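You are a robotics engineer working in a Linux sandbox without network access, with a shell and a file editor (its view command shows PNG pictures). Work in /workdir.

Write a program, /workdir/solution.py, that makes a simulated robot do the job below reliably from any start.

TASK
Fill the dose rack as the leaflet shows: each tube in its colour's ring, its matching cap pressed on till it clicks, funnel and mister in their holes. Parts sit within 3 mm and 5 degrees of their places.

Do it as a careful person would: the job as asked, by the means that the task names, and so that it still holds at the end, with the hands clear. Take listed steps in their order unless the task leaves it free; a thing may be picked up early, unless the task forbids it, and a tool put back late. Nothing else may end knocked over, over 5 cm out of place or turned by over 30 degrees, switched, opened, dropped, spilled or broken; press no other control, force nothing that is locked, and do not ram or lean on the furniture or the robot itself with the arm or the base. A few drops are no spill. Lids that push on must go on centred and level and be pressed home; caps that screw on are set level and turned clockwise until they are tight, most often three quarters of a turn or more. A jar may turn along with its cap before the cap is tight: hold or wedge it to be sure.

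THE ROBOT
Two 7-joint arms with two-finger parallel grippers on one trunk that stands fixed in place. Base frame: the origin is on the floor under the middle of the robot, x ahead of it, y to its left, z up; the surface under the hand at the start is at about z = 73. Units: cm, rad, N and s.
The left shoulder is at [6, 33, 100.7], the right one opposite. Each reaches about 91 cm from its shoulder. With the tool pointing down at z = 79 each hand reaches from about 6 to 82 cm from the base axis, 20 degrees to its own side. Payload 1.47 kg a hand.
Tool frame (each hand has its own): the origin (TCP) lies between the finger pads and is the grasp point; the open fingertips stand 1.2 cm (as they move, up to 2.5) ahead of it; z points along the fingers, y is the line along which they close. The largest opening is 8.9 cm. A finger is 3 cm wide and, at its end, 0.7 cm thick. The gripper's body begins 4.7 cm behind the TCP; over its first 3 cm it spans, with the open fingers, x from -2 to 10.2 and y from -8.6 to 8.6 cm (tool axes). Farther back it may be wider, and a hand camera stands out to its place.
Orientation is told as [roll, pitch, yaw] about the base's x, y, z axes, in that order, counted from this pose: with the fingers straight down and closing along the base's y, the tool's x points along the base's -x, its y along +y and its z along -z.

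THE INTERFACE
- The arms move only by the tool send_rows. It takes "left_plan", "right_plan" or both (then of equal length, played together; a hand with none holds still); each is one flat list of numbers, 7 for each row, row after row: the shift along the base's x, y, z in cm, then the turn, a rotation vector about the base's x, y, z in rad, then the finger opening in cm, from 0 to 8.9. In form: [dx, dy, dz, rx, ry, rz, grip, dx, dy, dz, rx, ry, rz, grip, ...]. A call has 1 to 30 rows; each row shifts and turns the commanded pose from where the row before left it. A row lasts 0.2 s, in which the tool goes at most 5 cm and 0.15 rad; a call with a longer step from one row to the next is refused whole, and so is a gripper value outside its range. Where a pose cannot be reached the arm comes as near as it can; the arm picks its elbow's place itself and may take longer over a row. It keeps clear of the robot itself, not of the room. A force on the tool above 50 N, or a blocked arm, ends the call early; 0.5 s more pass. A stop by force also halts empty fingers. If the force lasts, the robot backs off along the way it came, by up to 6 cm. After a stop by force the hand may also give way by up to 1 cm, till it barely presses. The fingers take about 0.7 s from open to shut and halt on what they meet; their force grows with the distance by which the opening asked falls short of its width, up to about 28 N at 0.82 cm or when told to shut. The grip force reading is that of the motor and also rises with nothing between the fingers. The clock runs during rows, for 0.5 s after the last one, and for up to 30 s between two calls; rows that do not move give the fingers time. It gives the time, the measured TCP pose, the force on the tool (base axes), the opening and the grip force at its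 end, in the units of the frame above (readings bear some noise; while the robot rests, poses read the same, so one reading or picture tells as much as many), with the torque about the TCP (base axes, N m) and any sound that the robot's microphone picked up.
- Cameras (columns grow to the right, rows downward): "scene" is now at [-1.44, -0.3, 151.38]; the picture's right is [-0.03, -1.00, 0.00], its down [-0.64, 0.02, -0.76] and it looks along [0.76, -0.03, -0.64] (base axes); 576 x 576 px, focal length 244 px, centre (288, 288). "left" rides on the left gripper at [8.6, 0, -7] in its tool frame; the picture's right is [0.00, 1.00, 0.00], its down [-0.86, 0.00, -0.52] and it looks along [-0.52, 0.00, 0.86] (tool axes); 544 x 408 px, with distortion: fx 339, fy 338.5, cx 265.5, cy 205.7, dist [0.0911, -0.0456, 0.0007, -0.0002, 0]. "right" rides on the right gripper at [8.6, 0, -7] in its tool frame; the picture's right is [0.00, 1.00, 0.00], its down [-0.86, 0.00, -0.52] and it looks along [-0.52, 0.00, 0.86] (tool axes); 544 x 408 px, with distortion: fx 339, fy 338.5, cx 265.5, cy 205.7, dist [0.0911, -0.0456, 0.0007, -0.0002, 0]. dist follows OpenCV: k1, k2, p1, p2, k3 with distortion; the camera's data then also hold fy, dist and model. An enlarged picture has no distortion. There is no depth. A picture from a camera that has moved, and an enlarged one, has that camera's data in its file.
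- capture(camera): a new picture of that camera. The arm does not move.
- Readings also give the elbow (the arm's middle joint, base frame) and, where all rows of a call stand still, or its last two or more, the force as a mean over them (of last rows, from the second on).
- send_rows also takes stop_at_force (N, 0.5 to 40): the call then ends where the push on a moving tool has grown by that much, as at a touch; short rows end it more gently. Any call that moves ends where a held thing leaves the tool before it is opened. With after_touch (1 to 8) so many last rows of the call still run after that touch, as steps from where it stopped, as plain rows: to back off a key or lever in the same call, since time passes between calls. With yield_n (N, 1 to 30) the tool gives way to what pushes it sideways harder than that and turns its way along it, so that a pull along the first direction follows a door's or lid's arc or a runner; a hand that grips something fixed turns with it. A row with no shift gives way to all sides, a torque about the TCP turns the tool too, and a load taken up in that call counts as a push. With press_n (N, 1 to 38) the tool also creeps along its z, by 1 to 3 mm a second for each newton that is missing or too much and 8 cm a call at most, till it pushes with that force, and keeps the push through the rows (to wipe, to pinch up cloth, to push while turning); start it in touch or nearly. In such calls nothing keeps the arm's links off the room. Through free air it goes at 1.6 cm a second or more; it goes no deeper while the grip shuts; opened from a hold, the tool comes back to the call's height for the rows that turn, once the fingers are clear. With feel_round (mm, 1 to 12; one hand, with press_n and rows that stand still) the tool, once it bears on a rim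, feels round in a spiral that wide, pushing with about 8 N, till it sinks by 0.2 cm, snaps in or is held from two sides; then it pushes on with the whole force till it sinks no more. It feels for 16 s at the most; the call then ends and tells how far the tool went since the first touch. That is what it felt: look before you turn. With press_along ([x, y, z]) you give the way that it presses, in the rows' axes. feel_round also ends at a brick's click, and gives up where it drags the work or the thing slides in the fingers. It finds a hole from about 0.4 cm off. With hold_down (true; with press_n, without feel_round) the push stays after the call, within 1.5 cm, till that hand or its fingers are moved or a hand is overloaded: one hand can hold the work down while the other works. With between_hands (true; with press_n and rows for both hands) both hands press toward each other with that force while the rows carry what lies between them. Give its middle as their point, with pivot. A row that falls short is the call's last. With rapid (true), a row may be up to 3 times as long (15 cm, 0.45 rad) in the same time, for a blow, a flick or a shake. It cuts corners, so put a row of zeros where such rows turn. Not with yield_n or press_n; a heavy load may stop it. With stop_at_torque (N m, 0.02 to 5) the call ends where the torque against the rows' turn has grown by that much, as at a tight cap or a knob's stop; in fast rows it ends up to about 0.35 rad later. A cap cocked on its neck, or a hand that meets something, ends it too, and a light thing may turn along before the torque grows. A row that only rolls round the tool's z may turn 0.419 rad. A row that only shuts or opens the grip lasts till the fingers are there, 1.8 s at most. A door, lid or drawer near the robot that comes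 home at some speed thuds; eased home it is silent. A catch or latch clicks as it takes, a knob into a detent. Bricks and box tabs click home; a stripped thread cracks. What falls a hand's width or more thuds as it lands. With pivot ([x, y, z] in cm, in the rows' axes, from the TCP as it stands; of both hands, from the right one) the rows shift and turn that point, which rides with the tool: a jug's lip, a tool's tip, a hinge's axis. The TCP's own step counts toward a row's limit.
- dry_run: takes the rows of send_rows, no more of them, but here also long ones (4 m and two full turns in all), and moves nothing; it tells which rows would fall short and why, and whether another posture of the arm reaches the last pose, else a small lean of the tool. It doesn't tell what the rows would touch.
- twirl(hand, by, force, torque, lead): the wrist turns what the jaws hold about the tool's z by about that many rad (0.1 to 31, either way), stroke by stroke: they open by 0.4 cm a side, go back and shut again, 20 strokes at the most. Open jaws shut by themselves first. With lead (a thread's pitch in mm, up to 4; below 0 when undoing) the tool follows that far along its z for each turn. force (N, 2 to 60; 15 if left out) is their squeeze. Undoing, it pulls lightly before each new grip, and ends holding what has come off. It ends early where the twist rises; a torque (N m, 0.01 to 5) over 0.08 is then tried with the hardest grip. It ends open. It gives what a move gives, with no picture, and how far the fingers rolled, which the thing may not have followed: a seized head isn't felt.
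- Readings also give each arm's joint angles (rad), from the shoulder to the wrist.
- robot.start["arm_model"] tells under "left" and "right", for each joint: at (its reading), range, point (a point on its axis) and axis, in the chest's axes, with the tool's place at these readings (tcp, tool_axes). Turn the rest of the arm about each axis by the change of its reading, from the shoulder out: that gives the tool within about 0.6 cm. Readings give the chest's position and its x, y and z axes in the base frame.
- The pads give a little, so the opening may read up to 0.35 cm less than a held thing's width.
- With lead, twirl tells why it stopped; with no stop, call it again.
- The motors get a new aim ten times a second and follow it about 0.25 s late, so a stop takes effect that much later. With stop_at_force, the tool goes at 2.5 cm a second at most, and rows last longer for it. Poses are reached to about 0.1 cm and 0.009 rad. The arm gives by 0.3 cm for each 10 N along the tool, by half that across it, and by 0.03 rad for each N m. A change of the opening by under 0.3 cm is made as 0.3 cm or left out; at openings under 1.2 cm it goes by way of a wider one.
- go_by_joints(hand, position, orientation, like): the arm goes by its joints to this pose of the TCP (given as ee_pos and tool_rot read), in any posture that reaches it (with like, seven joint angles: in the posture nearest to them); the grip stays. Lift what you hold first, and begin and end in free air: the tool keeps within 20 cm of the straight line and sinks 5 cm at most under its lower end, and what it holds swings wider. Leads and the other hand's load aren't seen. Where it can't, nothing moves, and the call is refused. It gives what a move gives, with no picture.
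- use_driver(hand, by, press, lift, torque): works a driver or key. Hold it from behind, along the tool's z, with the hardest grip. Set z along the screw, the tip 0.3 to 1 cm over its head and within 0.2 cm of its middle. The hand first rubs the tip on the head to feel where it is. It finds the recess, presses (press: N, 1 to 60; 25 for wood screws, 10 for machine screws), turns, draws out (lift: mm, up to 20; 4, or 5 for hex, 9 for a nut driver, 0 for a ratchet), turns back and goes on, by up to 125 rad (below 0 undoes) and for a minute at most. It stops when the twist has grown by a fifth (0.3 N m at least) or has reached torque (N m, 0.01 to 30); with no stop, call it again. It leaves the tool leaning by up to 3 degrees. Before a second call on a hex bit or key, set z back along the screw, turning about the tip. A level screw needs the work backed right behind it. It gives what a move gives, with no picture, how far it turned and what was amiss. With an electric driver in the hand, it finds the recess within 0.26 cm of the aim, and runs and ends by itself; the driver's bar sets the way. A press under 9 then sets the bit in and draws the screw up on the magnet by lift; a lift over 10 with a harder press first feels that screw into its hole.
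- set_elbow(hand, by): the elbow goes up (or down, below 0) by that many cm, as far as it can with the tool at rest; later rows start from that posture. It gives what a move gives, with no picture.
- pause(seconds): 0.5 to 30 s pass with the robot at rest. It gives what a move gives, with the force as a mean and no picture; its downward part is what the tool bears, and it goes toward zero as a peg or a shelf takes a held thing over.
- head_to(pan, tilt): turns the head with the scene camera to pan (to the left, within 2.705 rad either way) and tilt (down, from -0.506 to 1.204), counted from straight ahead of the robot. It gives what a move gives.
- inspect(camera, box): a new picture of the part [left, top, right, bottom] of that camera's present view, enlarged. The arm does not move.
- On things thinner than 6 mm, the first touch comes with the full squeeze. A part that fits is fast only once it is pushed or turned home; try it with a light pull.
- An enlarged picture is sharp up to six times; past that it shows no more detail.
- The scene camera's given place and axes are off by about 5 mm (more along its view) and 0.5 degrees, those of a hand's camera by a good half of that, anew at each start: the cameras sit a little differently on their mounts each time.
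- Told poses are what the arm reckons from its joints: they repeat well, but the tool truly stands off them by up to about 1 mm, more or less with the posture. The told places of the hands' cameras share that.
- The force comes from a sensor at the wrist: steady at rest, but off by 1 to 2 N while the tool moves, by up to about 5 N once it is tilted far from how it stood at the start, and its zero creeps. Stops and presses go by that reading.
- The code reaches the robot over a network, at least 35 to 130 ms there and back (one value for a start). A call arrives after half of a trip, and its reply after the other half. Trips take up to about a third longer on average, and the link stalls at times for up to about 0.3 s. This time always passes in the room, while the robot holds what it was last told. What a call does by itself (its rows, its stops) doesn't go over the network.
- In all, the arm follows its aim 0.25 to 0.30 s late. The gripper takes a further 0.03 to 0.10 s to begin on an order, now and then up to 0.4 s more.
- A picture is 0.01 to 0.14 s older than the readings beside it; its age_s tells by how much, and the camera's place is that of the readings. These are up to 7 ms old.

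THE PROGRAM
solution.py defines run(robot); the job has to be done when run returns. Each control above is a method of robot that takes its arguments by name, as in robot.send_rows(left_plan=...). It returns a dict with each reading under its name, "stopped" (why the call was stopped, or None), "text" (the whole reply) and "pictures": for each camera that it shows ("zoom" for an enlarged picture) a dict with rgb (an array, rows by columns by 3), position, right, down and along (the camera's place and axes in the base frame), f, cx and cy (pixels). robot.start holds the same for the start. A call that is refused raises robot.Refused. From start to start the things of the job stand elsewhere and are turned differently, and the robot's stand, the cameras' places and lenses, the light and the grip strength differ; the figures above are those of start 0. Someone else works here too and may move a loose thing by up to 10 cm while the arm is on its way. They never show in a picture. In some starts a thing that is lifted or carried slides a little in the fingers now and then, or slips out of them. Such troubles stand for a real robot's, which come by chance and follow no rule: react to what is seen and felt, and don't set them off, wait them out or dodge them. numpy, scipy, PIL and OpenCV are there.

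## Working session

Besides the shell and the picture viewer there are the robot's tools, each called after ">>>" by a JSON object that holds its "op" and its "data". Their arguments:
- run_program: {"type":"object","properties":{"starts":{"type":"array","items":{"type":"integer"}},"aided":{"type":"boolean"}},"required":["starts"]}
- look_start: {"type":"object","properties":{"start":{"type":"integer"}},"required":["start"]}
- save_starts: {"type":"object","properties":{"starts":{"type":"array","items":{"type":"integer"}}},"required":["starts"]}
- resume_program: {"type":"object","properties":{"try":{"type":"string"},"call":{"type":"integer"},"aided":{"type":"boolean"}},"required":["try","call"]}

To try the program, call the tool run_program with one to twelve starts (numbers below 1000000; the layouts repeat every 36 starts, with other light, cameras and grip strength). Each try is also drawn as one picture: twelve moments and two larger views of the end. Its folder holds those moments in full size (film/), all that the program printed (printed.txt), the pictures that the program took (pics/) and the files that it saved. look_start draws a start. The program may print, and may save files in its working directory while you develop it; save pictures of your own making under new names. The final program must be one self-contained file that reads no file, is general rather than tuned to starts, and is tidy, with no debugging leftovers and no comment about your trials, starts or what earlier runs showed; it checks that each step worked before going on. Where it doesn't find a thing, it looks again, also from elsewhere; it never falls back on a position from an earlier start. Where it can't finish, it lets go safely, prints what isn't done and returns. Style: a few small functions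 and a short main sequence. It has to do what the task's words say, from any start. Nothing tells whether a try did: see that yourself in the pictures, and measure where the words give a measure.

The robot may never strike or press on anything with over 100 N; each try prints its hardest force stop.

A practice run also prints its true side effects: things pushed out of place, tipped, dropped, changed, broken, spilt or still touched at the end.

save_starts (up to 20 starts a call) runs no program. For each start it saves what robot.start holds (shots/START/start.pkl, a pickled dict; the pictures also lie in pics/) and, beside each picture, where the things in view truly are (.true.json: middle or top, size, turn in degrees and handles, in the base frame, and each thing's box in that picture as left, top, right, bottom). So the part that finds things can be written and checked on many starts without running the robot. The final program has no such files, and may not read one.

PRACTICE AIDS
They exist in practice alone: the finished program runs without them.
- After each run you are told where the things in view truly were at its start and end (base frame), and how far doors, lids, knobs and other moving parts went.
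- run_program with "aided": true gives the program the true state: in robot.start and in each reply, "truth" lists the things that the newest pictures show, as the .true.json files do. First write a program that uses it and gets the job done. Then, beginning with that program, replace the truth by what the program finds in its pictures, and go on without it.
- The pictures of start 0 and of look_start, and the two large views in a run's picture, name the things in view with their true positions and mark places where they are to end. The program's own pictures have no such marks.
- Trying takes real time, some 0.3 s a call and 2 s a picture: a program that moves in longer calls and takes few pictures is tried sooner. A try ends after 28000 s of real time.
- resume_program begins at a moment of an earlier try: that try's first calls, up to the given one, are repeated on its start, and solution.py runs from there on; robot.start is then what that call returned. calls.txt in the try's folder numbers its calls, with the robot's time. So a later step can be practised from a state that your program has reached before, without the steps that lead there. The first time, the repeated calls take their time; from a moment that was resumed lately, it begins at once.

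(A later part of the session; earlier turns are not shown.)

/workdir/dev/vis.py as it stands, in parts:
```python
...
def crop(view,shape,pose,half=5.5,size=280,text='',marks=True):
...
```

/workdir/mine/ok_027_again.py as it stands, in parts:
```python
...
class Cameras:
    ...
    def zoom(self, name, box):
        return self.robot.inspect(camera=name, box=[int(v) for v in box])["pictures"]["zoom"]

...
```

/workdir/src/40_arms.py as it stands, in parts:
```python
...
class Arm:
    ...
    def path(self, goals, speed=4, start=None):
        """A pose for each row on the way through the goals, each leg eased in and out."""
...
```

View /workdir/mine/odd_a.png

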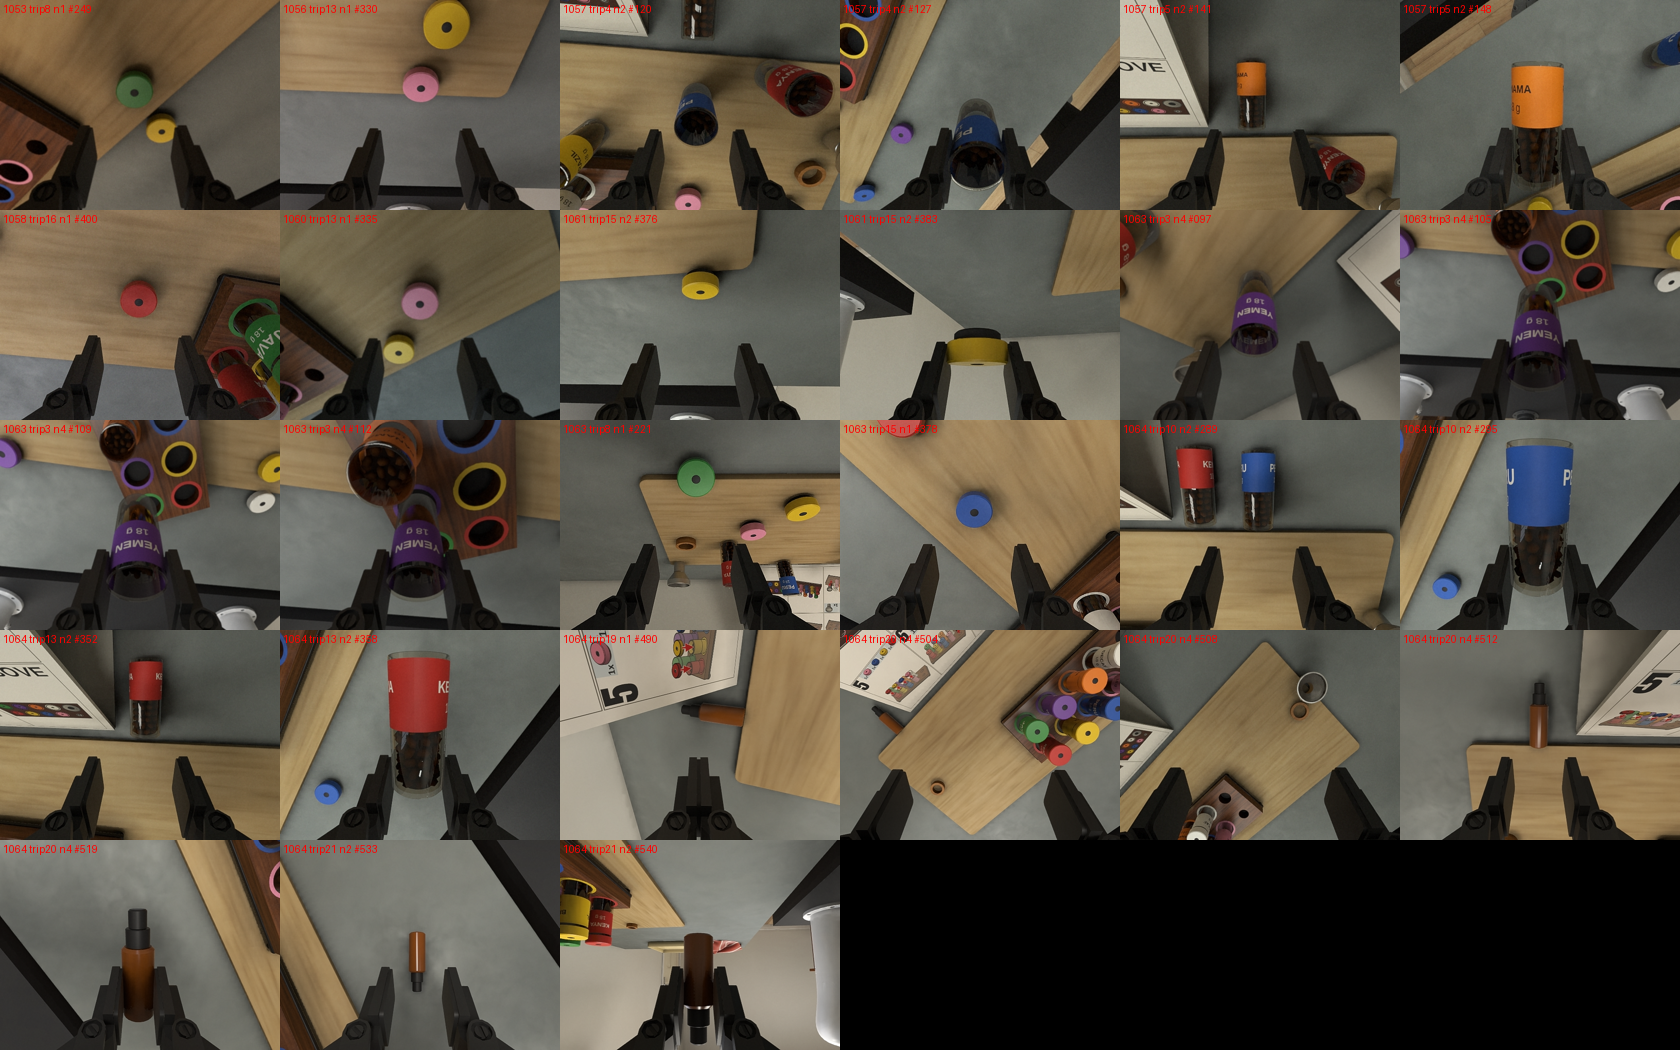

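View /workdir/mine/odd_b.png

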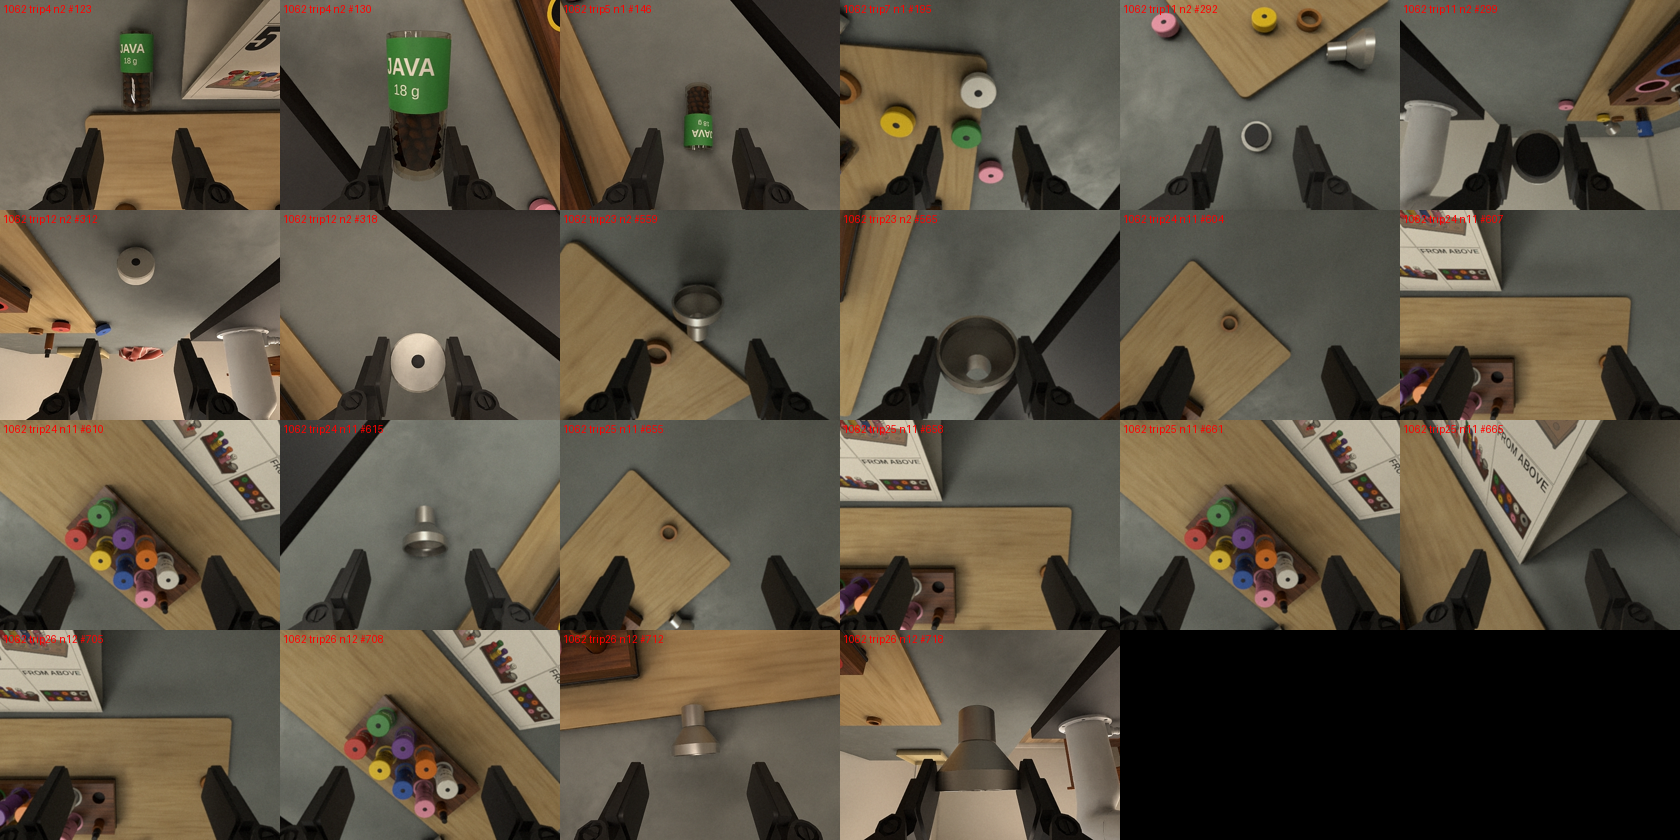

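```bash
cd /workdir && python - <<'E'
import glob, json, os, numpy as np
from PIL import Image, ImageDraw
ims=[]
for run, pic in [(1053,248),(1056,330),(1058,400),(1060,335),(1063,221),(1063,378),(1062,146),(1062,186),(1062,615)]:
    d=f'runs/038_start{run}'
    calls=[l.split() for l in open(d+'/calls.txt') if l.strip() and l.split()[0].isdigit()]
    ins=[i for i,c in enumerate(calls) if 'inspect' in c]
    fs=sorted(glob.glob(d+'/pics/*zoom.png'),key=lambda f:int(os.path.basename(f).split('_')[0]))
    nums=[int(os.path.basename(f).split('_')[0]) for f in fs]
    k=int(np.argmin([abs(n-pic) for n in nums]))
    print(run, nums[k], [(c[1],c[3][:4]) for c in calls[ins[k]:ins[k+1]+1]])
    scene=lambda j: json.load(open(fs[j][:-4]+'.json'))['position'][2]>140
    b=max(j for j in range(k) if scene(j)); a=min(j for j in range(k,len(fs)) if scene(j))
    row=[]
    for js in (range(b-2,b+1), range(a,a+3)):
        im=Image.fromarray(np.hstack([np.array(Image.open(fs[j]).convert('RGB')) for j in js])); w,h=im.size
        im=im.crop((int(.1*w),0,int(.9*w),h)).resize((560,233)); ImageDraw.Draw(im).text((3,3),f'{run} #{nums[k]}',fill='red'); row.append(np.array(im))
    ims.append(np.vstack(row))
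Image.fromarray(np.vstack([np.hstack(ims[i:i+3]) for i in range(0,9,3)])).save('mine/m.png')
E
```

```text
1053 249 [('423.0', 'insp'), ('424.1', 'send'), ('428.7', 'send'), ('430.0', 'send'), ('431.2', 'send'), ('433.3', 'send'), ('436.0', 'send'), ('437.4', 'go_b'), ('437.6', 'insp')]
1056 330 [('527.8', 'insp'), ('528.8', 'send'), ('533.4', 'send'), ('534.7', 'send'), ('536.2', 'send'), ('538.2', 'send'), ('540.8', 'send'), ('540.9', 'insp')]
1058 400 [('642.5', 'insp'), ('643.6', 'send'), ('648.2', 'send'), ('649.4', 'send'), ('650.7', 'send'), ('652.7', 'send'), ('656.3', 'send'), ('656.4', 'insp')]
1060 335 [('546.9', 'insp'), ('547.9', 'send'), ('552.5', 'send'), ('553.7', 'send'), ('554.9', 'send'), ('556.9', 'send'), ('560.0', 'send'), ('560.0', 'insp')]
1063 221 [('356.0', 'insp'), ('357.3', 'send'), ('362.2', 'send'), ('363.3', 'send'), ('365.3', 'send'), ('366.6', 'send'), ('368.0', 'send'), ('373.5', 'send'), ('373.6', 'insp')]
1063 378 [('592.0', 'insp'), ('593.0', 'send'), ('597.6', 'send'), ('598.7', 'send'), ('599.9', 'send'), ('601.9', 'send'), ('604.6', 'send'), ('604.7', 'insp')]
1062 146 [('266.8', 'insp'), ('268.4', 'send'), ('273.4', 'send'), ('274.6', 'send'), ('276.1', 'send'), ('277.3', 'send'), ('278.1', 'send'), ('282.3', 'send'), ('282.4', 'insp')]
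1062 187 [('340.0', 'insp'), ('340.1', 'insp')]
1062 615 [('1080.0', 'insp'), ('1081.7', 'send'), ('1086.5', 'send'), ('1088.1', 'send'), ('1090.1', 'send'), ('1091.7', 'send'), ('1093.1', 'send'), ('1096.8', 'send'), ('1096.8', 'insp')]
```

View /workdir/mine/m.png

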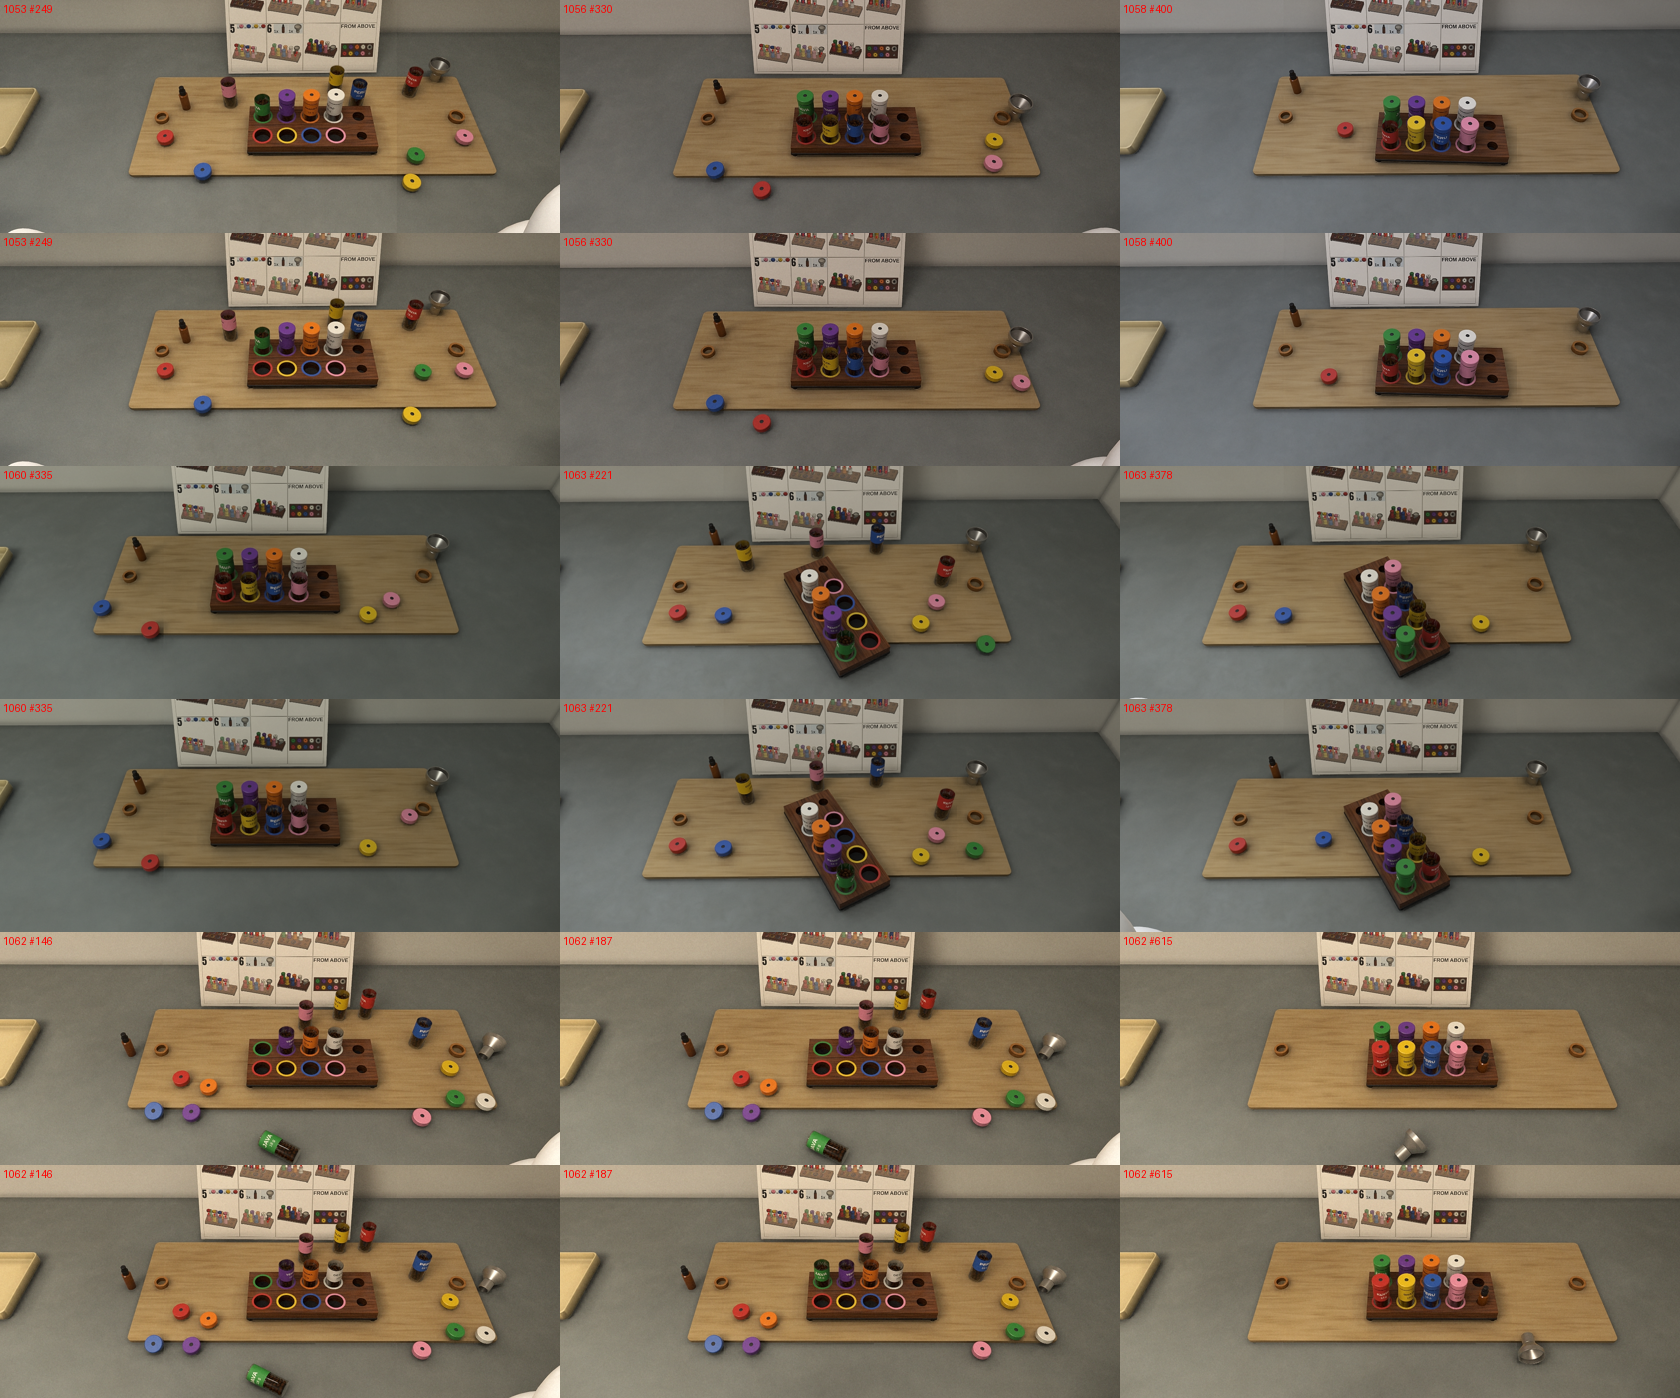

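```bash
cd /workdir && cmp solution.py runs/038_start1064/solution.py && echo "identical to the tested file" && sed -n 1,30p solution.py && grep -nEi "open\(|pickle|truth|debug|trial|start [0-9]|todo" solution.py; grep -n "#" solution.py | grep -v -- "-----" | cut -c1-150
```

```text
identical to the tested file
"""Fills the dose rack in the leaflet's order: tubes, caps, mister and funnel.

Things are found by fitting their outlines to pictures. Each trip of a hand is planned from a
fresh survey. A part that no grip can take straight to its place is set down and gripped anew.
Lengths are in cm, angles in rad, forces in N; poses are 4 x 4 matrices in the base frame.
"""
import re
from contextlib import suppress
from copy import copy
from dataclasses import dataclass, field, replace

import cv2
import numpy as np
from scipy.optimize import least_squares
from scipy.spatial import cKDTree
from scipy.spatial.transform import Rotation

UP = np.array([0., 0, 1])
TABLE, MAT_THICKNESS = 73., 1.
OVER_LOOSE, OVER_ALL = 83.5, 87.

FINGERS_DOWN = np.diag([-1., 1, -1])
SHOULDER = np.array([6, 33, 100.7])
PARK, PARK_JOINTS = np.array([32., 54, 102]), np.array([-.67, -.5, 0, 2.35, 0, 1.28])
WIDE, MOST_LEAN = 8.9, .98
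GRASP_PLAY, RELEASE_PLAY, STROKE = 1.3, .8, 3.
GRIP_PITCHES = (10, 20, 30, 40, 50, 65, 75, 90, 105, 115, 130, 140, 150)    # degrees off a part's axis
MOST_TRIPS = 10

# Each search: where the hands look, ahead of the mat's middle and to their side, and the matches it accepts.
27:GRIP_PITCHES = (10, 20, 30, 40, 50, 65, 75, 90, 105, 115, 130, 140, 150)    # degrees off a part's axis
30:# Each search: where the hands look, ahead of the mat's middle and to their side, and the matches it accepts.
37:MOST_MISFIT = 6    # pixels; beyond that the rack has moved between pictures
44:# The rack's frame lies in the middle of its top face, with x toward the back row.
50:# Hue, its tolerance, least and most saturation, least and most brightness (the table has 1).
140:# A shape offers its edges and its painted skin as seen from an eye. Edges run anticlockwise
141:# round their paint. Both come as points with weights and paints, for many poses at once.
336:        rgb = picture["rgb"] * np.interp(picture["rgb"], [243, 255], [1, 1.1])    # clipped channels are brighter
540:    mark: float             # the height of the middle of that paint
541:    bands: list             # where it is gripped: a radius and two heights; the last one serves when it is upturned
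542:    tilts: tuple            # of its axis, at rest
543:    slot: np.ndarray        # its place in the rack's frame
544:    sunk: float             # how far it goes into that place
549:    failures: list = field(default_factory=list)    # where it lay and how the tool stood, in trips that failed
1206:    grip: np.ndarray        # the tool in the part's frame
1207:    take: np.ndarray        # the tool when it grips
1208:    leave: np.ndarray       # the tool when it lets go
1209:    stop: np.ndarray        # the part then; None if that is its place in the rack
1210:    rolls: bool = False     # whether the fingertips only roll it along
1612:        press(trip, seat, 3)    # eases off, or the hand would spring forward once it lets go
```

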